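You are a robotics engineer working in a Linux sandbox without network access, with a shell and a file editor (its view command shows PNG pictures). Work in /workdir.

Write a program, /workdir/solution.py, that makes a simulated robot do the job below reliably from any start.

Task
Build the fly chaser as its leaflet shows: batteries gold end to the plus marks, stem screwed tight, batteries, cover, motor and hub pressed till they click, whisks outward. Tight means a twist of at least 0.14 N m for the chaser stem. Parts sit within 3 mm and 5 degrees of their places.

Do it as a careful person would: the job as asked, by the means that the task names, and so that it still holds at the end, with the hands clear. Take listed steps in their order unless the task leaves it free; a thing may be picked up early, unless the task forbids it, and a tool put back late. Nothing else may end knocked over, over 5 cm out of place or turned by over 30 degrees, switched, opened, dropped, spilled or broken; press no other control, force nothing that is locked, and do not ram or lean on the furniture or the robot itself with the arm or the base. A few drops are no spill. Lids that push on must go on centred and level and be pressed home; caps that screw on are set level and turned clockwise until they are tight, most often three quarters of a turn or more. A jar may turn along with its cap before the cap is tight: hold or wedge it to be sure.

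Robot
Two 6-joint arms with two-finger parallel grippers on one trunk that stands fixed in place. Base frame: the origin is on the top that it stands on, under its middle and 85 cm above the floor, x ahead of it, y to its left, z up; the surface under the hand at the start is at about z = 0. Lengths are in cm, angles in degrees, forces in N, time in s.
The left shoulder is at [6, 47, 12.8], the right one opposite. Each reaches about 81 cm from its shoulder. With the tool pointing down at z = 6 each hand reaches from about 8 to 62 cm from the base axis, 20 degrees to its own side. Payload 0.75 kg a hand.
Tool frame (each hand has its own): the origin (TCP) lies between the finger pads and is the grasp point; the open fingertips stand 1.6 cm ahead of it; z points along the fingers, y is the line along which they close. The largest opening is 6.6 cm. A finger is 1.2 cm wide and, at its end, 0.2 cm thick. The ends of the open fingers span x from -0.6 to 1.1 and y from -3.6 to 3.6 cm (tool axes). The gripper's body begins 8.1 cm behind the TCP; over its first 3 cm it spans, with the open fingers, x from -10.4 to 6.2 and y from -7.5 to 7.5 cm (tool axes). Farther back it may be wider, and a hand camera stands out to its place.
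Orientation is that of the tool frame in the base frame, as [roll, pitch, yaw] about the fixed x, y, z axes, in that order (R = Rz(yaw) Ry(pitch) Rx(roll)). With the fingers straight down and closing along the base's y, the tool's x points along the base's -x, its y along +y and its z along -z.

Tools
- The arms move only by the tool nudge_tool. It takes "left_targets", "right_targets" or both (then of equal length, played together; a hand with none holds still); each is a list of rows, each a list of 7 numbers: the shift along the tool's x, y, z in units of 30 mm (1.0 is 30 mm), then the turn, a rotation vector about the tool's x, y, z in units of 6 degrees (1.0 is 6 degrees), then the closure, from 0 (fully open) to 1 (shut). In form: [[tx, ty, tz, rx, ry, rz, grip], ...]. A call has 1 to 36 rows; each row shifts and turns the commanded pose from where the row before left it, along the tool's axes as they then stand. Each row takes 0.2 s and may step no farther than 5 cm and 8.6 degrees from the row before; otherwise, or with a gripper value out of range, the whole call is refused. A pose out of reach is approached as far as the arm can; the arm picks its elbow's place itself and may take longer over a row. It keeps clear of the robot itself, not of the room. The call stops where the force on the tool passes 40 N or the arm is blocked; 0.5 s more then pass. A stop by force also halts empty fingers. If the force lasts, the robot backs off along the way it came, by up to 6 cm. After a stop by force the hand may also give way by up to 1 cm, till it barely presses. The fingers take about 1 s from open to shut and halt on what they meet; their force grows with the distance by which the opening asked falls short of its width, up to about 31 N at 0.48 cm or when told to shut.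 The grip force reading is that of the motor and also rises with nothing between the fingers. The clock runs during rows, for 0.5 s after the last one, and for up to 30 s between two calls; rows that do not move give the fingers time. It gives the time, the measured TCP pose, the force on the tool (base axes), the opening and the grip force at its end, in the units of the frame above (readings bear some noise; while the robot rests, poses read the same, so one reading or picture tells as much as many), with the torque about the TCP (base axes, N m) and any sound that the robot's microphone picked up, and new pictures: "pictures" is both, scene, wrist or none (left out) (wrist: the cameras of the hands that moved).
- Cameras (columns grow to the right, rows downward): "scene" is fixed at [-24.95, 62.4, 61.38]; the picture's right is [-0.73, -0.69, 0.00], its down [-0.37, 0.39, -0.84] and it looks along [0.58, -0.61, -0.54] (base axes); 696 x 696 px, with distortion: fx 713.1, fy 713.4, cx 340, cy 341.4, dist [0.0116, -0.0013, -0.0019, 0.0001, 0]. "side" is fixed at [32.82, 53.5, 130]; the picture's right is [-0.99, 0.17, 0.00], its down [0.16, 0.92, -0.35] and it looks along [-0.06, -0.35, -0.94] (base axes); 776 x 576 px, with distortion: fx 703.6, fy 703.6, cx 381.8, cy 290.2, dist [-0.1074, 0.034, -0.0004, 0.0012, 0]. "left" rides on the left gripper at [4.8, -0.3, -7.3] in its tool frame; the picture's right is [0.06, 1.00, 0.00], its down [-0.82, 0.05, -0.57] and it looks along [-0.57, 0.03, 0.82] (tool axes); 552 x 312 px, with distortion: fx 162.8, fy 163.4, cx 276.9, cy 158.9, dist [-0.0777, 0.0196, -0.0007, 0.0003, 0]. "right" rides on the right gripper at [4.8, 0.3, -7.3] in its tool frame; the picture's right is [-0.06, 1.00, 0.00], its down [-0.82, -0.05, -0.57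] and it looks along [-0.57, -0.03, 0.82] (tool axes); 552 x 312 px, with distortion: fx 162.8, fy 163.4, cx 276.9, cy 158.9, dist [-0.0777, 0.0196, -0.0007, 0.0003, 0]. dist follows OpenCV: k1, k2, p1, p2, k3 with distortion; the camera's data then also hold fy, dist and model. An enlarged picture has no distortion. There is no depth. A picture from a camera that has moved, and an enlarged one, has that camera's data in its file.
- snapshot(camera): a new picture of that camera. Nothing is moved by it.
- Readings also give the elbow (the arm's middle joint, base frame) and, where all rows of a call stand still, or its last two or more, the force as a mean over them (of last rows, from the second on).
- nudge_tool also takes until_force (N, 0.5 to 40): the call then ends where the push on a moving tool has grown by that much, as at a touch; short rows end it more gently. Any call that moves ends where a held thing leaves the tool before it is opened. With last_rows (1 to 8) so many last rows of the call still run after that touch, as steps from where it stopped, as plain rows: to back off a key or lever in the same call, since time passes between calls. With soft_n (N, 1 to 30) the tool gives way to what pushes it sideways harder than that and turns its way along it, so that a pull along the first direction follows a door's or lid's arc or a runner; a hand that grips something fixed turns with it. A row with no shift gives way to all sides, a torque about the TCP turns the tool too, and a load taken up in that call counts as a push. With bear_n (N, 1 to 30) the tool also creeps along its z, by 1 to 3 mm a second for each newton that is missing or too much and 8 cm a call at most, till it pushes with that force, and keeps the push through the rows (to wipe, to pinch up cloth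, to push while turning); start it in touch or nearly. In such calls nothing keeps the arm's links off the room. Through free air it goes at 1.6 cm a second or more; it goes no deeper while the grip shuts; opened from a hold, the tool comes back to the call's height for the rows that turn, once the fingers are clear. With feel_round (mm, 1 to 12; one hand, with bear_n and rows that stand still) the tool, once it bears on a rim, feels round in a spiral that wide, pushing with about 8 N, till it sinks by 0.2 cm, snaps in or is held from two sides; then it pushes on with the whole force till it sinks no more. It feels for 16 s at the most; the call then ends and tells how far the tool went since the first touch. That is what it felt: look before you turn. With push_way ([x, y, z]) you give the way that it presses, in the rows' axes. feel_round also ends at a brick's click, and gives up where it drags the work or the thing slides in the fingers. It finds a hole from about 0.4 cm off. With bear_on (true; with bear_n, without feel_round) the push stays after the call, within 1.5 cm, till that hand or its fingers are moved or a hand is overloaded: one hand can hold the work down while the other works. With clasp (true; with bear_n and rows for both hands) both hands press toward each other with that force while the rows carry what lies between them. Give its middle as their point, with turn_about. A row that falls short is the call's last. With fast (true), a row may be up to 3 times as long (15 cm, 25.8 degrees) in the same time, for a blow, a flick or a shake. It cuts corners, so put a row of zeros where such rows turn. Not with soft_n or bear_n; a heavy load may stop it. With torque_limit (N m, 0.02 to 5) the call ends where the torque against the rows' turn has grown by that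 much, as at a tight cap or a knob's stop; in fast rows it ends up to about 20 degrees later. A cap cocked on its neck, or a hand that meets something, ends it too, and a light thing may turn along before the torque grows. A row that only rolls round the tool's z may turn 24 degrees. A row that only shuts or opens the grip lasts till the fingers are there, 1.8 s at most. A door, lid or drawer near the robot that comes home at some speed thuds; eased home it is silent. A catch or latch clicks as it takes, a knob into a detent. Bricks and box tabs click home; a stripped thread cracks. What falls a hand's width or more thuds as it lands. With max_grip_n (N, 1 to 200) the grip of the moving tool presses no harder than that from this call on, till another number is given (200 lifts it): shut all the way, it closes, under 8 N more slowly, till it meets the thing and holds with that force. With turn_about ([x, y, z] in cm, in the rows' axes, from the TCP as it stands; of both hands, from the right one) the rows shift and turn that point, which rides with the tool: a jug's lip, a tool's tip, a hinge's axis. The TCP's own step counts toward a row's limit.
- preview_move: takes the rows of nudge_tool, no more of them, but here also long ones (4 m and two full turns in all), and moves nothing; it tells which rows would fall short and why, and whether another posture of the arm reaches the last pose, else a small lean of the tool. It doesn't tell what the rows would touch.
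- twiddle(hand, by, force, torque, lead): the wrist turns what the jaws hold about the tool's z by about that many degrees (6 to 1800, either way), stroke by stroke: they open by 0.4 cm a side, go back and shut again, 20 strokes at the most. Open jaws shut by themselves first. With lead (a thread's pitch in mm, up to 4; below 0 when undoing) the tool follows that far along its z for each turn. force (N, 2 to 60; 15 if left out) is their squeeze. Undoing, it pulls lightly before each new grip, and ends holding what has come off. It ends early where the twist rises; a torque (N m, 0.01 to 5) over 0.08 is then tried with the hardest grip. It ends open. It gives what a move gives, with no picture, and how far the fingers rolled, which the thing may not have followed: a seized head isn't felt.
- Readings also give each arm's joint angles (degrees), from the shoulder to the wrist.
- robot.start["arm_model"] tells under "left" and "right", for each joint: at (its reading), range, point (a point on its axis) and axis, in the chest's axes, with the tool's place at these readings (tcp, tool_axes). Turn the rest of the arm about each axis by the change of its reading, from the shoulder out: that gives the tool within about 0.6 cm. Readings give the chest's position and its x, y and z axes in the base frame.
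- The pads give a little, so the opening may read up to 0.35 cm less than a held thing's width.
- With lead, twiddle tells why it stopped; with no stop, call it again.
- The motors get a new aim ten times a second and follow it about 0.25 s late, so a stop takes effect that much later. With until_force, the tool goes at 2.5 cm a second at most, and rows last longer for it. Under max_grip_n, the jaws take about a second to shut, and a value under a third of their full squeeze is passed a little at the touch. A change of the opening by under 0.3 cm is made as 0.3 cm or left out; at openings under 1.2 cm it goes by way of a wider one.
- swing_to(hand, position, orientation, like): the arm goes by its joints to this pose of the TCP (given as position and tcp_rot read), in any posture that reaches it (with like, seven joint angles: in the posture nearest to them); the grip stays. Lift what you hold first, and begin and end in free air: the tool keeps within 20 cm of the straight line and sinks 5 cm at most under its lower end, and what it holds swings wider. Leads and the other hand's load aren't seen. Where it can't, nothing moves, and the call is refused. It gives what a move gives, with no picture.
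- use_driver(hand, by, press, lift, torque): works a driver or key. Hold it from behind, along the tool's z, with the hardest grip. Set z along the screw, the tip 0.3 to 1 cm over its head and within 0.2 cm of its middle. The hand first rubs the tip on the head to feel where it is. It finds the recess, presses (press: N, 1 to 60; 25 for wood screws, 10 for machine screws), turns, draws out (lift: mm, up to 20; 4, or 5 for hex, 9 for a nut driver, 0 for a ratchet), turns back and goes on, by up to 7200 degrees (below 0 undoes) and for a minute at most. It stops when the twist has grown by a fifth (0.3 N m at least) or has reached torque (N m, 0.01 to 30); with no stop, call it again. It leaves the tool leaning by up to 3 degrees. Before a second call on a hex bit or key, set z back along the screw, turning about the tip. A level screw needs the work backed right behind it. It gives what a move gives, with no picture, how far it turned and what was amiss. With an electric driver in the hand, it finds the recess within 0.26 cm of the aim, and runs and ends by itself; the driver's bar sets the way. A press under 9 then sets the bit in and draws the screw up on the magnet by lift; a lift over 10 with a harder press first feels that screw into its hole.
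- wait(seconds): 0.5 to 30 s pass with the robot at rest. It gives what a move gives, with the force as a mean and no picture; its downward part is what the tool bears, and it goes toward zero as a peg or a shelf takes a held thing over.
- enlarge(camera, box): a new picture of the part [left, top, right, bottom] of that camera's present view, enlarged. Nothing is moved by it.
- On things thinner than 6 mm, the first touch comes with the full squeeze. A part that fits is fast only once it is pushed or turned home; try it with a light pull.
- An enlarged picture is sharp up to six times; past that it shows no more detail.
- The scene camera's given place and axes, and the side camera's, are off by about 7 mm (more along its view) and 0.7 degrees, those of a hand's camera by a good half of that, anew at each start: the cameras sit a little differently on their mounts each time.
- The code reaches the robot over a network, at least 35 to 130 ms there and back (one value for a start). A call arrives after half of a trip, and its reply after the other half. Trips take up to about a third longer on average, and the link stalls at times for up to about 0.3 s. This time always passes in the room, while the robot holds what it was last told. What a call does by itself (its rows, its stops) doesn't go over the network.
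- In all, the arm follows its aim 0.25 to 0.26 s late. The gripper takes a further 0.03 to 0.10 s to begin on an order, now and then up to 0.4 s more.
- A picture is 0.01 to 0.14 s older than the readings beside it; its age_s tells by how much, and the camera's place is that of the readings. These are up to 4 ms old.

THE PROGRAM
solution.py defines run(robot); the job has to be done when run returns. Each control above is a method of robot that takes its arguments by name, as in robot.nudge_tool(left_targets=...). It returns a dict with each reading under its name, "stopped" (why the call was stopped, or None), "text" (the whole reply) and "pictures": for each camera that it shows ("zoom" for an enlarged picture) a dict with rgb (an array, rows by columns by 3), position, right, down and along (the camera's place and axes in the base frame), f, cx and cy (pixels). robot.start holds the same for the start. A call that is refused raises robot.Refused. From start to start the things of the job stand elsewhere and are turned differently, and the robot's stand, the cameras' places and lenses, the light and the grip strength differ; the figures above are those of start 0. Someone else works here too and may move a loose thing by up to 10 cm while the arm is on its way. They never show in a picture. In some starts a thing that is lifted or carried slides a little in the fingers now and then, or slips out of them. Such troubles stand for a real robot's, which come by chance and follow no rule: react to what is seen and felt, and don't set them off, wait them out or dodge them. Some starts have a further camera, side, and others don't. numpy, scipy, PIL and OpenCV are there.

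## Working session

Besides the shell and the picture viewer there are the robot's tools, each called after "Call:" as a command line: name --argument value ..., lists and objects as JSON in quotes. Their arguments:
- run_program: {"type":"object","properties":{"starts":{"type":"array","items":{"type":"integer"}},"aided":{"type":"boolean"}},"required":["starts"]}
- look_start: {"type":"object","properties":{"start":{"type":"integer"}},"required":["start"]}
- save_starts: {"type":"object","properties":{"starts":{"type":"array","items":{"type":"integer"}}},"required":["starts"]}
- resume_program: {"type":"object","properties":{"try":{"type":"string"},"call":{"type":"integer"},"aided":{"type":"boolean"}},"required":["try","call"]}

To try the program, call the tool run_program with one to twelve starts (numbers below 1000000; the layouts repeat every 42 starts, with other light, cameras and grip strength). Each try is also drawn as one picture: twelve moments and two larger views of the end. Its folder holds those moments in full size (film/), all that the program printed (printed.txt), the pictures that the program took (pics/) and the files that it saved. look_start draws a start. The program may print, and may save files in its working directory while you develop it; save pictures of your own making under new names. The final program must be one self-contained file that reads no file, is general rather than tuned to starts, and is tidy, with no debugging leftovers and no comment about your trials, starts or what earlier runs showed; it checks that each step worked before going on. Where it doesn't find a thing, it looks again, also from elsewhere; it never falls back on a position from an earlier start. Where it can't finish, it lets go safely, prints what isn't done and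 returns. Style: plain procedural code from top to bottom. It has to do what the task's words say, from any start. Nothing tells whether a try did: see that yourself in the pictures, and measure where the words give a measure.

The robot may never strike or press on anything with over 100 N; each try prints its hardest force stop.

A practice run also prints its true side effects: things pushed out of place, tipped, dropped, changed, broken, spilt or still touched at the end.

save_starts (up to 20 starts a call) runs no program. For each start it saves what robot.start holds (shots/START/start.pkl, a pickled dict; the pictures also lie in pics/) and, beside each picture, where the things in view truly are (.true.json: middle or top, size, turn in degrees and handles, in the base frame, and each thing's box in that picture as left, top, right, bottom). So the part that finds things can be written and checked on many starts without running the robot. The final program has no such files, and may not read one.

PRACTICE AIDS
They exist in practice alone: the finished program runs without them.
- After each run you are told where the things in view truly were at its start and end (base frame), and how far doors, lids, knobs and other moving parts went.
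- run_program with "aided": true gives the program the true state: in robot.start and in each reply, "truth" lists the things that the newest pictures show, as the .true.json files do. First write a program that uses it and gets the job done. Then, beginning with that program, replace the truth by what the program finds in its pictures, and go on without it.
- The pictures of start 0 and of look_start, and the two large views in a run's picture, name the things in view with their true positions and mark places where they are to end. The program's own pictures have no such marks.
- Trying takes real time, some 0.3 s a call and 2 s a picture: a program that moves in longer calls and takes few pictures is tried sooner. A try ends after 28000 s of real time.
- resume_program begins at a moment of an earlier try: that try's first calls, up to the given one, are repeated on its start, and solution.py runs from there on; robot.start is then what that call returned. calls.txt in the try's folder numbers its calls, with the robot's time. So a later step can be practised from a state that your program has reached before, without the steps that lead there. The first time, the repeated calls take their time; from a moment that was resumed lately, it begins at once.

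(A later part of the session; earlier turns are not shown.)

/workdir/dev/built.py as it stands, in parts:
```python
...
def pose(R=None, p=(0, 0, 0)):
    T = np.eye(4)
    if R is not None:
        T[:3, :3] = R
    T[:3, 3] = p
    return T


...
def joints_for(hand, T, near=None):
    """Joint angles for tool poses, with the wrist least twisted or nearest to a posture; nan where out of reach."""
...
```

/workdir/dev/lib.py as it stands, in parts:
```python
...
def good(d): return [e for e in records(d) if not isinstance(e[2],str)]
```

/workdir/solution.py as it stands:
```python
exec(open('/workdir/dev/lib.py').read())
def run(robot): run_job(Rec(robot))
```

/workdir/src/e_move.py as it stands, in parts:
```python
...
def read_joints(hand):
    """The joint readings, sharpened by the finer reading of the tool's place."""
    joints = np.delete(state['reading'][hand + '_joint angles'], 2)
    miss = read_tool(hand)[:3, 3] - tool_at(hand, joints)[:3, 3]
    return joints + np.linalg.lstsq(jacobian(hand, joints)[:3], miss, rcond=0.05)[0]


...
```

```bash
cd /workdir; cat dev/replay.py; cat dev/sub.py; cat > /tmp/a.py <<'E'
exec(open('/workdir/dev/lib.py').read())
import sys
def table(d,a,b,hand):
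    L=good('/workdir/runs/'+d)
    # rebuild the commanded pose from the last swing_to
    k=a
    while not (L[k][0]=='swing_to' and L[k][1]['hand']==hand):k-=1
    C=pose(Rotation.from_euler('xyz',L[k][1]['orientation'],degrees=True).as_matrix(),L[k][1]['position'])
    for n in range(k,b+1):
        name,kw,r=L[n]
        rows=kw.get(hand+'_targets',[])
        for row in rows: C=C@pose(rot(np.array(row[3:6])*6),np.array(row[:3])*3)
        if hand+'_position' in r:
            state['reading']=r;q=read_joints(hand);c=joints_for(hand,C,q)
            print(n,name[:5],len(rows),'cmd',c,'q',q,'q-c+sag',q-c+sag(hand,q),r[hand+'_position'])
table('058_start0',184,193,'left');print()
table('058_start0',939,946,'left');print()
table('058_start24',183,190,'left');print()
table('058_start24',596,605,'right');print()
table('058_start28',186,192,'left');print()
E
python3 /tmp/a.py
```

```text
"""replay.py RUN [solution]: replays a run offline in /tmp/rp_startN with the present src; every refine is drawn"""
import sys,os,glob,shutil
d=glob.glob(f'/workdir/runs/{sys.argv[1]}*')[0];w='/tmp/rp_'+d.split('_')[-1];shutil.rmtree(w,ignore_errors=True);os.makedirs(w);os.chdir(w)
exec(open(sys.argv[2] if len(sys.argv)>2 else d+'/solution.py').read())
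DRAW[0]=True
try:run(Replay(d))
except Diverged as e:print('diverged',e)
except Trouble as e:print('trouble',e)
def sub(f,a,b,n=1):
    f='/workdir/src/'+f+'.py' if '/' not in f else f
    s=open(f).read();assert s.count(a)>=1,(f,a);open(f,'w').write(s.replace(a,b) if n==0 else s.replace(a,b,n))
183 swing 0 cmd [ 35.95   9.66 116.27 -47.36  43.95 -85.65] q [ 36.11   9.8  117.33 -46.89  43.71 -85.5 ] q-c+sag [ 0.16 -0.57  0.56  0.32 -0.23  0.15] [44.83, 31.15, 7.0]
184 nudge 2 cmd [ 33.78  13.61 115.86 -50.43  40.18 -82.88] q [ 34.12  13.8  117.03 -50.39  40.31 -82.7 ] q-c+sag [ 0.34 -0.54  0.7  -0.1   0.15  0.18] [46.17, 31.81, 4.7]
185 wait 0 cmd [ 33.78  13.61 115.86 -50.43  40.18 -82.88] q [ 34.12  13.92 116.82 -50.39  40.3  -82.7 ] q-c+sag [ 0.33 -0.42  0.49 -0.1   0.14  0.18] [46.27, 31.74, 4.72]
187 nudge 2 cmd [ 32.19  15.01 115.62 -50.47  37.85 -84.07] q [ 32.56  15.25 116.45 -50.28  38.22 -84.2 ] q-c+sag [ 0.36 -0.5   0.37  0.06  0.38 -0.13] [46.94, 32.14, 3.88]
188 nudge 1 cmd [ 31.23  16.2  117.27 -55.29  33.68 -83.91] q [ 31.98  16.72 117.18 -55.21  34.29 -83.7 ] q-c+sag [ 0.75 -0.22 -0.54 -0.04  0.63  0.21] [47.7, 31.86, 2.94]
189 nudge 1 cmd [ 30.92  16.69 117.51 -56.32  33.18 -83.7 ] q [ 31.73  16.69 117.44 -56.19  33.51 -83.7 ] q-c+sag [ 0.81 -0.74 -0.51  0.02  0.35  0.  ] [47.85, 31.9, 2.93]
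190 nudge 1 cmd [ 30.64  17.14 117.67 -57.01  32.82 -83.48] q [ 31.65  16.72 117.69 -57.29  33.07 -83.5 ] q-c+sag [ 1.01 -1.16 -0.42 -0.4   0.27 -0.02] [47.93, 31.93, 2.9]
191 nudge 1 cmd [ 30.54  17.25 117.87 -57.22  32.76 -83.48] q [ 31.66  16.72 117.72 -57.39  33.01 -83.4 ] q-c+sag [ 1.11 -1.27 -0.59 -0.29  0.27  0.08] [47.93, 31.92, 2.89]
192 nudge 1 cmd [ 30.3   17.67 117.99 -57.72  32.49 -83.25] q [ 31.64  16.74 117.86 -57.9   32.79 -83.2 ] q-c+sag [ 1.34 -1.67 -0.57 -0.3   0.32  0.05] [47.95, 31.92, 2.86]
193 nudge 1 cmd [ 30.21  17.77 118.17 -57.87  32.48 -83.25] q [ 31.63  16.83 117.89 -58.3   32.78 -83.2 ] q-c+sag [ 1.42 -1.68 -0.71 -0.55  0.32  0.05] [47.98, 31.95, 2.82]

938 swing 0 cmd [ 31.94  -0.93 120.78  -2.84  49.41   0.05] q [ 32.3   -0.64 121.59  -2.8   49.87  -0.2 ] q-c+sag [ 0.36 -0.36  0.28  0.03  0.4  -0.25] [35.6, 29.17, 7.73]
939 nudge 2 cmd [ 31.82   1.2  122.99  -2.76  45.62   0.01] q [ 32.05   1.38 123.16  -2.88  45.68  -0.1 ] q-c+sag [ 0.23 -0.46 -0.34 -0.13 -0.   -0.11] [35.87, 29.15, 5.96]
940 wait 0 cmd [ 31.82   1.2  122.99  -2.76  45.62   0.01] q [ 32.04   1.44 123.19  -2.89  45.58  -0.1 ] q-c+sag [ 0.22 -0.41 -0.3  -0.13 -0.1  -0.11] [35.88, 29.15, 5.92]
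942 nudge 2 cmd [ 31.63   3.61 121.83  -1.87  44.35  -1.27] q [ 31.91   3.98 122.65  -1.7   44.74  -1.4 ] q-c+sag [ 0.28 -0.3   0.32  0.16  0.33 -0.13] [36.02, 28.8, 4.67]
943 nudge 1 cmd [ 31.63   4.46 123.97  -2.14  39.62  -1.28] q [ 31.93   4.79 123.76  -1.99  40.08  -1.3 ] q-c+sag [ 0.3  -0.33 -0.7   0.14  0.38 -0.02] [36.66, 28.42, 3.92]
944 nudge 1 cmd [ 31.63   4.88 124.5   -2.19  38.76  -1.28] q [ 31.92   5.   123.95  -2.09  39.47  -1.3 ] q-c+sag [ 0.28 -0.54 -1.03  0.09  0.64 -0.02] [36.71, 28.42, 3.74]
945 nudge 1 cmd [ 31.63   4.98 124.84  -2.23  38.47  -1.28] q [ 31.92   4.7  124.5   -2.09  38.6   -1.3 ] q-c+sag [ 0.28 -0.93 -0.83  0.13  0.05 -0.02] [36.69, 28.42, 3.73]
946 nudge 1 cmd [ 31.63   5.08 125.18  -2.26  38.2   -1.28] q [ 31.92   4.57 124.75  -2.09  38.18  -1.3 ] q-c+sag [ 0.29 -1.16 -0.91  0.16 -0.1  -0.02] [36.68, 28.42, 3.72]

182 swing 0 cmd [  21.85    0.12  124.06  -19.82   64.9  -144.49] q [  21.59    0.22  124.23  -19.6    64.81 -143.9 ] q-c+sag [-0.26 -0.53 -0.34  0.13 -0.02  0.59] [34.44, 42.27, 6.95]
183 nudge 2 cmd [  20.6     1.77  125.87  -20.5    61.34 -143.78] q [  20.83    1.85  125.87  -20.39   61.51 -144.  ] q-c+sag [ 0.23 -0.56 -0.49  0.02  0.24 -0.22] [34.46, 42.72, 5.39]
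184 wait 0 cmd [  20.6     1.77  125.87  -20.5    61.34 -143.78] q [  20.81    1.85  125.98  -20.4    61.42 -144.  ] q-c+sag [ 0.22 -0.55 -0.38  0.01  0.15 -0.22] [34.42, 42.74, 5.34]
186 nudge 3 cmd [  18.08    5.88  123.57  -17.46   61.91 -147.39] q [  18.56    6.07  124.53  -17.66   61.63 -146.7 ] q-c+sag [ 0.47 -0.46  0.49 -0.27 -0.2   0.69] [34.41, 43.09, 3.58]
187 nudge 1 cmd [  17.87    6.46  125.73  -18.62   58.42 -147.34] q [  18.17    6.68  125.72  -18.31   58.62 -147.1 ] q-c+sag [ 0.3  -0.43 -0.46  0.23  0.28  0.24] [34.58, 43.26, 2.7]
188 nudge 1 cmd [  17.74    6.82  126.63  -19.03   57.25 -147.29] q [  18.07    6.94  126.54  -18.71   57.51 -147.1 ] q-c+sag [ 0.33 -0.52 -0.54  0.25  0.33  0.19] [34.4, 43.42, 2.25]
189 nudge 1 cmd [  17.71    6.91  127.11  -19.24   56.88 -147.29] q [  18.05    6.69  126.84  -18.72   57.04 -147.2 ] q-c+sag [ 0.34 -0.86 -0.72  0.45  0.24  0.09] [34.39, 43.41, 2.24]
190 nudge 1 cmd [  17.67    7.01  127.58  -19.47   56.53 -147.29] q [  18.19    6.62  126.98  -19.01   56.88 -147.2 ] q-c+sag [ 0.51 -1.03 -1.05  0.39  0.43  0.09] [34.39, 43.41, 2.24]

595 swing 0 cmd [  35.39   17.66   94.2    -1.08   67.6  -124.47] q [  35.72   18.06   94.41   -1.19   67.63 -124.1 ] q-c+sag [ 0.33 -0.47 -0.35 -0.12  0.03  0.37] [40.85, -22.41, 8.03]
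596 nudge 2 cmd [  35.26   18.79   96.01   -1.11   64.55 -124.53] q [  35.65   19.09   96.12   -1.18   64.72 -124.2 ] q-c+sag [ 0.39 -0.58 -0.44 -0.08  0.17  0.33] [40.84, -22.47, 6.45]
597 wait 0 cmd [  35.26   18.79   96.01   -1.11   64.55 -124.53] q [  35.61   19.12   96.13   -1.19   64.71 -124.2 ] q-c+sag [ 0.35 -0.54 -0.43 -0.09  0.17  0.33] [40.85, -22.5, 6.42]
599 nudge 3 cmd [  34.54   20.08   97.99    0.63   61.22 -127.07] q [  35.     20.27   98.3     0.2    61.11 -126.7 ] q-c+sag [ 0.46 -0.68 -0.24 -0.43 -0.11  0.37] [40.73, -22.61, 4.55]
600 nudge 1 cmd [  34.54   20.24   98.16    0.63   60.88 -127.07] q [  35.     20.41   98.58    0.2    60.68 -126.7 ] q-c+sag [ 0.45 -0.7  -0.13 -0.43 -0.21  0.37] [40.7, -22.63, 4.32]
601 nudge 1 cmd [  34.55   20.41   98.33    0.63   60.55 -127.07] q [  34.99   20.73   98.63    0.19   60.4  -126.7 ] q-c+sag [ 0.44 -0.55 -0.24 -0.44 -0.15  0.37] [40.72, -22.63, 4.06]
602 nudge 1 cmd [  34.55   20.58   98.49    0.64   60.21 -127.07] q [  34.98   20.79   98.75    0.19   60.07 -126.7 ] q-c+sag [ 0.42 -0.66 -0.28 -0.45 -0.15  0.37] [40.75, -22.62, 3.96]
603 nudge 1 cmd [  34.56   21.06   99.76    0.77   58.02 -127.07] q [  34.9    21.24  100.02    0.6    57.9  -126.7 ] q-c+sag [ 0.34 -0.68 -0.27 -0.17 -0.13  0.37] [40.64, -22.62, 3.06]
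604 nudge 1 cmd [  34.56   21.24   99.91    0.77   57.69 -127.07] q [  34.85   21.3   100.41    0.62   57.4  -126.7 ] q-c+sag [ 0.29 -0.8  -0.03 -0.15 -0.29  0.37] [40.59, -22.69, 2.84]
605 nudge 1 cmd [  34.57   21.45  100.15    0.83   57.1  -127.07] q [  34.86   21.71  100.45    0.62   57.03 -126.7 ] q-c+sag [ 0.29 -0.6  -0.21 -0.2  -0.08  0.37] [40.61, -22.67, 2.52]

185 swing 0 cmd [  36.66   13.48  113.    -34.52   26.59 -128.5 ] q [  36.31   13.82  113.05  -34.39   26.72 -128.2 ] q-c+sag [-0.35 -0.42 -0.44  0.06  0.01  0.3 ] [46.7, 23.39, 5.87]
186 nudge 2 cmd [  35.6    16.4   110.82  -36.11   24.83 -127.74] q [  36.01   16.92  111.69  -35.9    24.99 -127.7 ] q-c+sag [ 0.4  -0.26  0.39  0.14  0.04  0.04] [47.54, 22.93, 4.4]
187 wait 0 cmd [  35.6    16.4   110.82  -36.11   24.83 -127.74] q [  35.97   16.94  111.65  -35.89   24.92 -127.7 ] q-c+sag [ 0.37 -0.25  0.35  0.15 -0.03  0.04] [47.58, 22.92, 4.42]
189 nudge 2 cmd [ 36.76  17.33 117.85 -73.71  17.54 -89.43] q [ 36.55  17.82 117.69 -73.09  17.8  -89.7 ] q-c+sag [-0.21 -0.25 -0.59  0.55  0.26 -0.27] [47.99, 23.15, 3.32]
190 nudge 1 cmd [ 35.57  19.43 117.18 -79.32  14.86 -89.06] q [ 36.63  18.31 117.75 -78.69  14.51 -88.7 ] q-c+sag [ 1.05 -1.86  0.15  0.56 -0.33  0.36] [47.94, 21.94, 3.2]
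191 nudge 1 cmd [ 35.35  19.83 117.02 -80.16  14.91 -89.06] q [ 36.82  18.36 117.72 -79.8   14.5  -88.4 ] q-c+sag [ 1.47 -2.2   0.26  0.29 -0.39  0.66] [47.93, 21.76, 3.24]
192 nudge 1 cmd [ 35.16  20.17 116.9  -80.82  15.02 -89.06] q [ 37.02  18.41 117.6  -80.6   14.89 -88.1 ] q-c+sag [ 1.86 -2.5   0.27  0.16 -0.1   0.96] [47.99, 21.68, 3.33]
```

```bash
cd /workdir/runs; (grep -B7 'do not show as' 058_start0/log.txt; echo; grep -B8 'does not show in' 058_start28/log.txt; echo; grep -B4 -A3 'out of reach' 058_start4/log.txt; echo; awk '$1>262 && $1<650' 058_start9/log.txt | grep -v 'push\|creep'; echo; awk '$1>708 && $1<940' 058_start8/log.txt | grep -v 'push\|creep' ) | cut -c1-200
```

```text
626 creep 193:-10,5/0 76:2,7/0 [-0.    0.03  0.01]
627 shut 3.2 30.9
630 held 0.72 [ 0.03 -0.05 -0.07  0.9   0.92  0.76]
630 carry right direct 2.75
635 held 0.71 [ 0.01  0.03 -0.   -0.27  0.21 -0.3 ]
638 cmp 0.69 0.68 held [-0.   -0.01 -0.01  0.17 -0.15  0.09] on [ 0.09 -0.07  0.81  0.05 -0.47  0.11]
645 cmp 0.75 0.37 held [-0.01 -0.02 -0.01  0.12 -0.29  0.3 ] on [-0.03  0.02  0.48  0.32  0.5  -0.55]
645 TROUBLE the motor and the stem do not show as they should

258 held 0.6 [-0.3   0.11  0.09  0.43  0.92 -0.44]
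263 hover 0.87 65 [ 0.06 -0.26  0.14 -0.28 -0.12 -1.62]
270 creep 177:-2,8/0 83:-26,11/1 41:-26,2/2 -7:-15,-1/1 -14:-13,1/2 [ 0.05 -0.13  0.16]
271 shut 1.36 32.7
279 held 0.65 [-0.09  0.01  0.02  0.83 -1.38 -0.15]
279 carry right direct 1.76
282 held 0.38 [-0.12  0.01  0.05 -0.82  2.32  0.12]
293 held 0.36 [-0.12 -0.31  0.2   0.75 -3.15 -0.52]
293 TROUBLE the battery does not show in the fingers

461 shut 2.04 32.1
465 held 0.44 [ -6.52   0.06   1.85  -0.46 -36.     1.11]
465 carry right direct 1.71
470 held 0.59 [ 7.5  -0.01  1.07  0.21 36.39 -1.47]
470 TROUBLE the way is out of reach
481 chaser 0.69 [-0.05 -0.11 -0.04  1.15  0.71 -0.05]
483 held 0.69 [-0.03 -0.01  0.05 -0.99 -0.05 -4.64]
483 carry right direct 2.07

271 misfit [ 38.52 -11.57  -2.6 ] 59.9
271 TROUBLE the cover is not where it should be
281 chaser 0.62 [-0.03 -0.    0.1  -0.17  0.36  0.32]
325 found whisk[44. 28.  2.]0.71 whisk[32. 27.  3.]0.70 motor[ 40. -19.   2.]0.68 hub[ 34. -20.   2.]0.78 stem[38. -9.  7.]0.57 cover[23. -9.  3.]0.73
332 cover    m0.69 d[-0.75 -0.04 -0.1 ] yaw -0 tilt 1/0
332   by board 0.84 [ 0.05  0.01 -0.07  0.01  0.   -0.04]
332 misfit [18.82 -7.35 -2.19] 30.52
332 plan left direct 2.11 [ 0.39 -0.    4.18] [ 0.17 -0.11 -0.98] 1.32 1.8 
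340 hover 0.78 138 [ 0.02  0.17 -0.05  1.62  0.52  0.03]
347 shut 1.29 32.6
351 held 0.73 [ 0.02  0.01 -0.09  0.3   0.55  0.16]
351 carry left direct 1.09
355 held 0.65 [-0.04 -0.    0.73 -0.55  2.56 -0.48]
358 cmp 0.63 0.9 held [ 0.    0.01 -0.01 -0.74 -0.33  0.09] on [ 0.1  -0.03 -0.06 -1.29 -1.29 -0.16]
365 cmp 0.7 0.71 held [ 0.01 -0.01  0.    0.25  0.25  0.03] on [ 0.14  0.15 -0.16  0.56  0.52 -0.05]
369 cmp 0.71 0.77 held [-0.   -0.01  0.01  0.2  -0.04  0.17] on [-0.05 -0.05  0.04 -0.16  0.19 -0.14]
387 cmp 0.7 0.75 held [ 0.02 -0.01 -0.01  0.67  0.23 -0.01] on [-0.07 -0.1   0.08 -0.13 -0.19 -0.12]
387 misfit [-0.02  0.11  2.16] 0.98
391 held 0.66 [-0.02  0.02 -0.   -0.65 -0.67 -0.14]
395 cmp 0.7 0.69 held [ 0.02 -0.01 -0.    0.09  0.69  0.07] on [ 0.05  0.05 -0.02 -0.15 -0.03 -0.07]
411 cmp 0.71 0.77 held [-0.01 -0.   -0.01  0.08 -0.18  0.03] on [-0.01 -0.03  0.03  0.13  0.04  0.11]
411 misfit [-0.03  0.06  2.17] 0.58
415 held 0.64 [ 0.01 -0.03  0.3   1.96  0.8   0.16]
419 cmp 0.7 0.74 held [ 0.01  0.01  0.   -0.35  0.25  0.02] on [-0.04 -0.02  0.01 -0.04  0.2   0.03]
438 cmp 0.75 0.72 held [-0.04 -0.27 -0.07  4.15 -0.6   0.57] on [-0.13 -0.06  0.01 -0.87 -3.1   0.14]
438 misfit [ 0.15 -0.03  1.74] 6.38
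442 held 0.67 [-0.03  0.01  0.   -0.   -0.83 -0.1 ]
446 cmp 0.69 0.53 held [ 0.    0.02  0.02 -0.28  0.54 -0.2 ] on [ 0.22  0.03  0.07  1.13  1.6  -0.46]
456 cmp 0.78 0.8 held [-0.13 -0.03 -0.08  0.35 -2.29  0.35] on [-0.13  0.01  0.03  1.11  1.38  0.63]
456 misfit [0.04 0.04 1.46] 6.16
460 held 0.71 [-0.05  0.02 -0.01 -0.18 -1.31 -0.18]
460 TROUBLE the cover does not go in
472 chaser 0.68 [-0.02 -0.14 -0.08 -0.96  1.52 -0.21]
474 held 0.66 [-0.03  0.04  0.04 -1.83 -1.23 -0.67]
474 carry left direct 1.35
481 held 0.66 [ 0.05  0.14  0.01 -1.44  2.09 -0.21]
484 cmp 0.62 0.0 held [-0.01  0.02 -0.   -1.21 -0.41 -0.18] on [0. 0. 0. 0. 0. 0.]
491 cmp 0.69 0.74 held [ 0.01 -0.   -0.    0.07  0.34  0.1 ] on [ 0.25  0.3  -0.08 -0.17 -1.26  0.41]
495 cmp 0.66 0.67 held [ 0.01 -0.   -0.   -0.02  0.23  0.1 ] on [-0.19 -0.2   0.06 -0.43  0.22 -0.69]
513 cmp 0.71 0.71 held [-0.    0.01 -0.01 -0.24 -0.24 -0.  ] on [-0.02  0.02 -0.01 -0.27  0.22  0.12]
513 misfit [0.04 0.02 2.14] 1.4
517 held 0.57 [-0.03  0.02  0.01 -0.42 -0.08 -0.37]
521 cmp 0.67 0.74 held [ 0.02 -0.01  0.    0.25  0.27  0.27] on [ 0.05 -0.   -0.01 -0.1  -0.04 -0.34]
535 cmp 0.68 0.61 held [-0.04 -0.22 -0.08  3.54 -0.91  0.66] on [-0.15 -0.03 -0.05 -1.25 -2.65  0.34]
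535 misfit [0.16 0.11 1.7 ] 5.72
565 cover    m0.75 d[-0.8   0.07 -0.01] yaw 0 tilt 12/13
565   by board 0.57 [-0.03 -0.15  0.25 -0.   -0.03  0.02]
565 misfit [0.23 0.07 1.6 ] 13.48
565 TROUBLE the cover is not where it should be
574 chaser 0.63 [ 0.05 -0.1  -0.07 -0.44 -0.03  0.38]
581 cover    m0.75 d[-0.75  0.01 -0.01] yaw 0 tilt 12/13
581   by board 0.8 [ 0.11  0.16 -0.13  0.01 -0.01 -0.02]
581   by base 0.69 [ 0.05 -0.02  0.23  2.64  1.87  0.08]
581 misfit [-0.03  0.03  1.31] 12.93
581 plan left direct 3.9 [ 0.   -0.    4.26] [-0.08 -0.28 -0.96] 1.32 1.8 
586 hover 0.68 138 [-0.01  0.11 -0.05  1.06 -0.07  0.23]
590 shut 1.29 32.8
594 held 0.6 [ 0.08  0.01 -0.02  0.88  1.81  0.79]
594 carry left direct 2.61
598 held 0.67 [-0.    0.04 -0.01 -2.5  -0.    0.07]
601 cmp 0.6 0.84 held [ 0.    0.01 -0.01 -0.16 -0.04 -0.1 ] on [ 0.01  0.13 -0.06  0.98  0.28  0.14]
608 cmp 0.67 0.66 held [-0.01 -0.02 -0.02  0.63 -0.17 -0.13] on [ 0.02  0.03 -0.01  0.06  0.14  0.47]
612 cmp 0.68 0.72 held [-0.   -0.01  0.01  0.7  -0.05 -0.01] on [ 0.01  0.02  0.    0.49 -0.31 -0.05]
625 cmp 0.69 0.72 held [ 0.01 -0.01  0.01  0.92  0.14 -0.37] on [-0.02 -0.04  0.07 -0.31  0.09 -0.26]
625 misfit [-0.07  0.06  1.42] 2.22
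635 nudge_tool {'heard': 'snap'}
648 cover    m0.68 d[-0.73  0.03 -0.03] yaw -0 tilt 1/0
648   by board 0.8 [-0.01  0.12 -0.04  0.02  0.    0.05]
648   by base 0.82 [-0.01  0.01  0.08  0.13 -0.35 -0.08]
648 misfit [ 0.02  0.   -0.1 ] 0.64
648 HOME cover [([20.8, 10.7, 5.0], -60.0, 0)]

715 whisk    m0.77 d[ 0.6  -0.41  0.05] yaw -1 tilt 1/0
715   by board 0.78 [ 0.09 -0.12  0.16 -0.01  0.01 -0.04]
715 misfit [ 17.67 -11.32 -19.83] 168.63
715 plan left direct 4.66 [0.28 0.   1.97] [-0.01  0.4  -0.92] 1.4 1.8 
721 hover 0.88 74 [ 0.01 -0.11  0.08  0.78  0.16 -0.11]
732 shut 1.29 33.0
733 nudge_tool {'stopped': 'stopped in row 6 (left hand): the held thing left the tool; the commanded pose is now the '}
733 TROUBLE the whisk slipped out of the fingers
743 chaser 0.67 [ 0.01 -0.04  0.06 -0.09  0.04  0.26]
787 found whisk[34. 27.  3.]0.80 whisk[28. 27.  3.]0.83
798 whisk    m0.66 d[ 0.52 -0.38  0.01] yaw -1 tilt 1/0
798   by board 0.65 [-0.08  0.11 -0.16 -0.04 -0.03  0.04]
798 misfit [ 17.67 -11.39 -19.87] 168.03
798 plan left direct 5.74 [0.28 0.   1.97] [-0.    0.4  -0.92] 1.4 1.8 
806 hover 0.91 77 [ 0.07 -0.14  0.1   0.61 -0.11  0.05]
812 shut 1.29 32.9
816 held 0.97 [ 0.    0.02 -0.04 -1.33 -0.46  0.07]
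816 carry left direct 1.37
822 held 0.91 [-0.01  0.   -0.03 -0.94 -0.36  0.67]
825 cmp 0.94 0.87 held [-0.02  0.01  0.08  0.34  0.51 -0.19] on [ 0.01 -0.02 -0.01 -0.02 -1.1   0.05]
832 cmp 0.91 0.8 held [ 0.04 -0.02 -0.07  0.38 -0.11 -0.05] on [-0.04  0.05  0.01  0.69  0.44 -0.03]
836 cmp 0.91 0.8 held [-0.01  0.    0.01  0.38  0.03 -0.25] on [ 0.01  0.01 -0.    0.21  0.21  0.22]
855 cmp 0.88 0.76 held [ 0.04 -0.01 -0.05  0.37 -0.21  0.06] on [ 0.1  -0.07 -0.   -0.07 -0.36  0.33]
855 misfit [ 0.06 -0.01  1.04] 2.69
859 held 0.88 [-0.03 -0.01  0.05  0.7   0.33 -0.35]
863 cmp 0.91 0.81 held [-0.01  0.01 -0.   -0.32 -0.25  0.21] on [-0.16  0.09 -0.03 -0.33 -0.15 -0.27]
878 cmp 0.89 0.75 held [ 0.05 -0.01 -0.05  0.24 -0.07  0.03] on [ 0.15 -0.07  0.03  0.02 -0.1   0.53]
878 misfit [0.07 0.   1.04] 0.94
882 held 0.77 [-0.04 -0.03  0.05  1.46  0.45 -0.69]
887 cmp 0.92 0.78 held [-0.03  0.04  0.04 -1.29 -0.51  0.62] on [-0.26  0.35 -0.02  0.14  0.41  0.3 ]
904 cmp 0.88 0.79 held [ 0.01 -0.   -0.    0.24  0.12 -0.15] on [ 0.03  0.   -0.02 -0.18 -0.27  0.41]
904 misfit [-0.16 -0.04  1.17] 0.32
908 held 0.89 [ 0.03 -0.   -0.04 -0.38  0.02  0.2 ]
913 cmp 0.9 0.83 held [-0.02  0.01  0.03 -0.22 -0.1   0.1 ] on [-0.09  0.06  0.01 -0.24 -0.22 -0.15]
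928 cmp 0.91 0.77 held [-0.01  0.    0.    0.1  -0.2  -0.01] on [ 0.11 -0.06  0.04 -0.11  0.31  0.54]
928 misfit [-0.09 -0.    1.14] 0.48
932 held 0.89 [ 0.06 -0.05 -0.1   1.1   0.44 -0.43]
932 TROUBLE the whisk does not go in
```

```bash
cd /workdir/runs; (awk '$1>365 && $1<630' 058_start9/log.txt | grep 'creep\|misfit'; echo; awk '$1>836 && $1<1000' 058_start8/log.txt | grep 'creep\|misfit' ) | cut -c1-260; ls 058_start0/fit06* 058_start28/fit02* 058_start4/fit04*
```

```text
377 creep 93:-7,8/0 77:-4,6/0 63:-4,0/0 44:-5,-3/0 35:-5,0/0 28:-8,5/0 25:-7,4/0 23:-10,10/2 [-0.03 -0.02  0.07]
384 creep 73:-2,-4/0 71:0,-2/3 71:0,-2/7 71:-1,-2/10 71:-1,-1/10 71:-1,0/10 71:-1,0/11 [-0.01  0.   -0.71]
387 misfit [-0.02  0.11  2.16] 0.98
402 creep 101:17,5/0 94:12,16/1 91:-5,24/3 73:-13,19/4 48:-2,2/3 35:-8,10/5 20:-7,8/4 [-0.03 -0.05  0.04]
408 creep 76:-2,-6/0 70:-1,-5/5 68:-1,-6/8 68:-1,-6/8 68:-1,-6/8 68:-1,-5/9 [-0.01 -0.05 -0.68]
411 misfit [-0.03  0.06  2.17] 0.58
427 creep 79:-1,-9/0 72:-1,-4/0 60:-5,-2/0 41:-7,-4/0 27:-4,-3/1 26:-6,3/1 12:-5,4/1 7:-6,4/2 [-0.06  0.04 -0.04]
435 creep 84:-5,2/0 66:7,1/4 66:7,0/6 65:7,1/10 66:7,1/7 53:1,12/6 39:0,9/7 22:1,4/7 [ 0.07 -0.02 -0.07]
438 misfit [ 0.15 -0.03  1.74] 6.38
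450 creep 66:20,-22/0 53:18,-17/-1 29:7,-5/-1 11:7,1/-1 [0.04 0.05 0.09]
453 creep 71:7,4/0 60:9,-2/2 26:6,-9/0 [ 0.05 -0.02 -0.05]
456 misfit [0.04 0.04 1.46] 6.16
501 creep 79:-23,-9/0 49:-16,-9/0 40:-17,-6/0 40:-12,-6/1 22:3,13/1 8:3,6/1 [ 0.03  0.05 -0.07]
510 creep 87:4,4/0 79:0,10/0 78:2,7/0 64:2,4/0 62:-3,-2/4 61:-3,-3/9 61:-3,-2/9 61:-2,-2/10 61:-3,-1/10 [-0.03 -0.02 -0.61]
513 misfit [0.04 0.02 2.14] 1.4
525 creep 85:16,-7/0 69:12,-3/0 53:-2,8/0 31:-4,10/0 [ 0.01 -0.02 -0.08]
532 creep 88:2,-3/0 79:1,-2/0 60:-2,-1/2 47:-1,0/3 35:-3,-3/4 30:-5,-1/5 10:-3,-6/7 [-0.   -0.11  0.03]
535 misfit [0.16 0.11 1.7 ] 5.72
541 creep 151:-8,3/0 133:-2,-4/1 128:-2,-5/3 112:-10,-4/3 95:-17,-9/4 95:-18,-8/9 [-0.19 -0.08 -0.95]
565 misfit [0.23 0.07 1.6 ] 13.48
581 misfit [-0.03  0.03  1.31] 12.93
589 creep 175:13,-8/0 61:-5,-18/0 [0.   0.04 0.04]
618 creep 88:-4,10/0 92:-11,25/0 75:-10,17/0 63:-7,21/1 53:-11,24/4 28:-4,9/2 [-0.02 -0.01 -0.03]
622 creep 83:-3,1/0 63:6,-2/1 38:3,9/0 28:0,7/0 [-0.02 -0.05 -0.03]
625 misfit [-0.07  0.06  1.42] 2.22

842 creep 103:-4,-1/0 90:-2,1/0 72:-5,2/0 55:-1,1/0 34:-1,2/0 9:2,-3/1 [ 0.03 -0.03  0.13]
852 creep 67:4,-1/0 56:4,5/0 37:5,2/3 37:4,3/6 36:2,5/6 36:0,6/7 35:-1,8/8 32:-14,11/10 31:-16,11/12 30:-15,9/13 [-0.1   0.07 -0.3 ]
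855 misfit [ 0.06 -0.01  1.04] 2.69
867 creep 88:-25,9/0 78:-30,24/10 38:-13,15/9 20:-2,10/9 [0.03 0.02 0.06]
875 creep 74:5,3/0 64:8,2/0 43:-1,17/7 43:-8,18/7 40:-13,15/14 38:-11,10/13 37:-9,10/18 36:-8,9/20 [-0.12  0.09 -0.35]
878 misfit [0.07 0.   1.04] 0.94
895 creep 55:-51,31/0 20:-45,25/0 -3:-28,23/0 -19:-9,19/-2 -35:3,-14/-6 -35:11,-15/-7 -28:8,-10/-8 -3:-6,-5/-8 [-0.14 -0.01 -0.04]
901 creep 83:-13,0/0 67:-10,21/4 52:-10,27/10 51:-12,26/10 45:-8,16/13 45:-8,15/13 [-0.06  0.16 -0.44]
904 misfit [-0.16 -0.04  1.17] 0.32
919 creep 48:-21,13/0 6:-9,16/-1 -6:-10,-1/-2 -15:-9,-6/-2 -16:-4,-10/-3 -17:3,-9/-2 [0.03 0.01 0.1 ]
925 creep 70:5,1/0 71:2,6/3 50:-4,15/9 49:-10,23/12 48:-13,22/13 47:-12,18/13 [-0.09  0.14 -0.47]
928 misfit [-0.09 -0.    1.14] 0.48
973 creep 83:-3,3/0 67:0,4/0 50:2,2/0 26:5,3/1 16:3,5/1 -2:3,9/0 -3:3,9/0 [-0.05 -0.    0.12]
979 creep 68:-4,-2/0 55:1,-6/0 43:2,-5/0 34:-3,-1/1 34:-4,1/4 33:-6,1/5 [-0.   -0.05 -0.07]
982 misfit [ 0.11 -0.03  0.66] 1.13
983 creep 66:0,-13/0 [ 0.02 -0.1  -0.04]
995 misfit [0.12 0.05 0.06] 2.48
058_start0/fit0638_017.jpg
058_start0/fit0645_018.jpg
058_start0/fit0668_019.jpg
058_start0/fit0675_020.jpg
058_start0/fit0679_021.jpg
058_start0/fit0692_022.jpg
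058_start4/fit0493_015.jpgls: cannot access '058_start28/fit02*': No such file or directory
```

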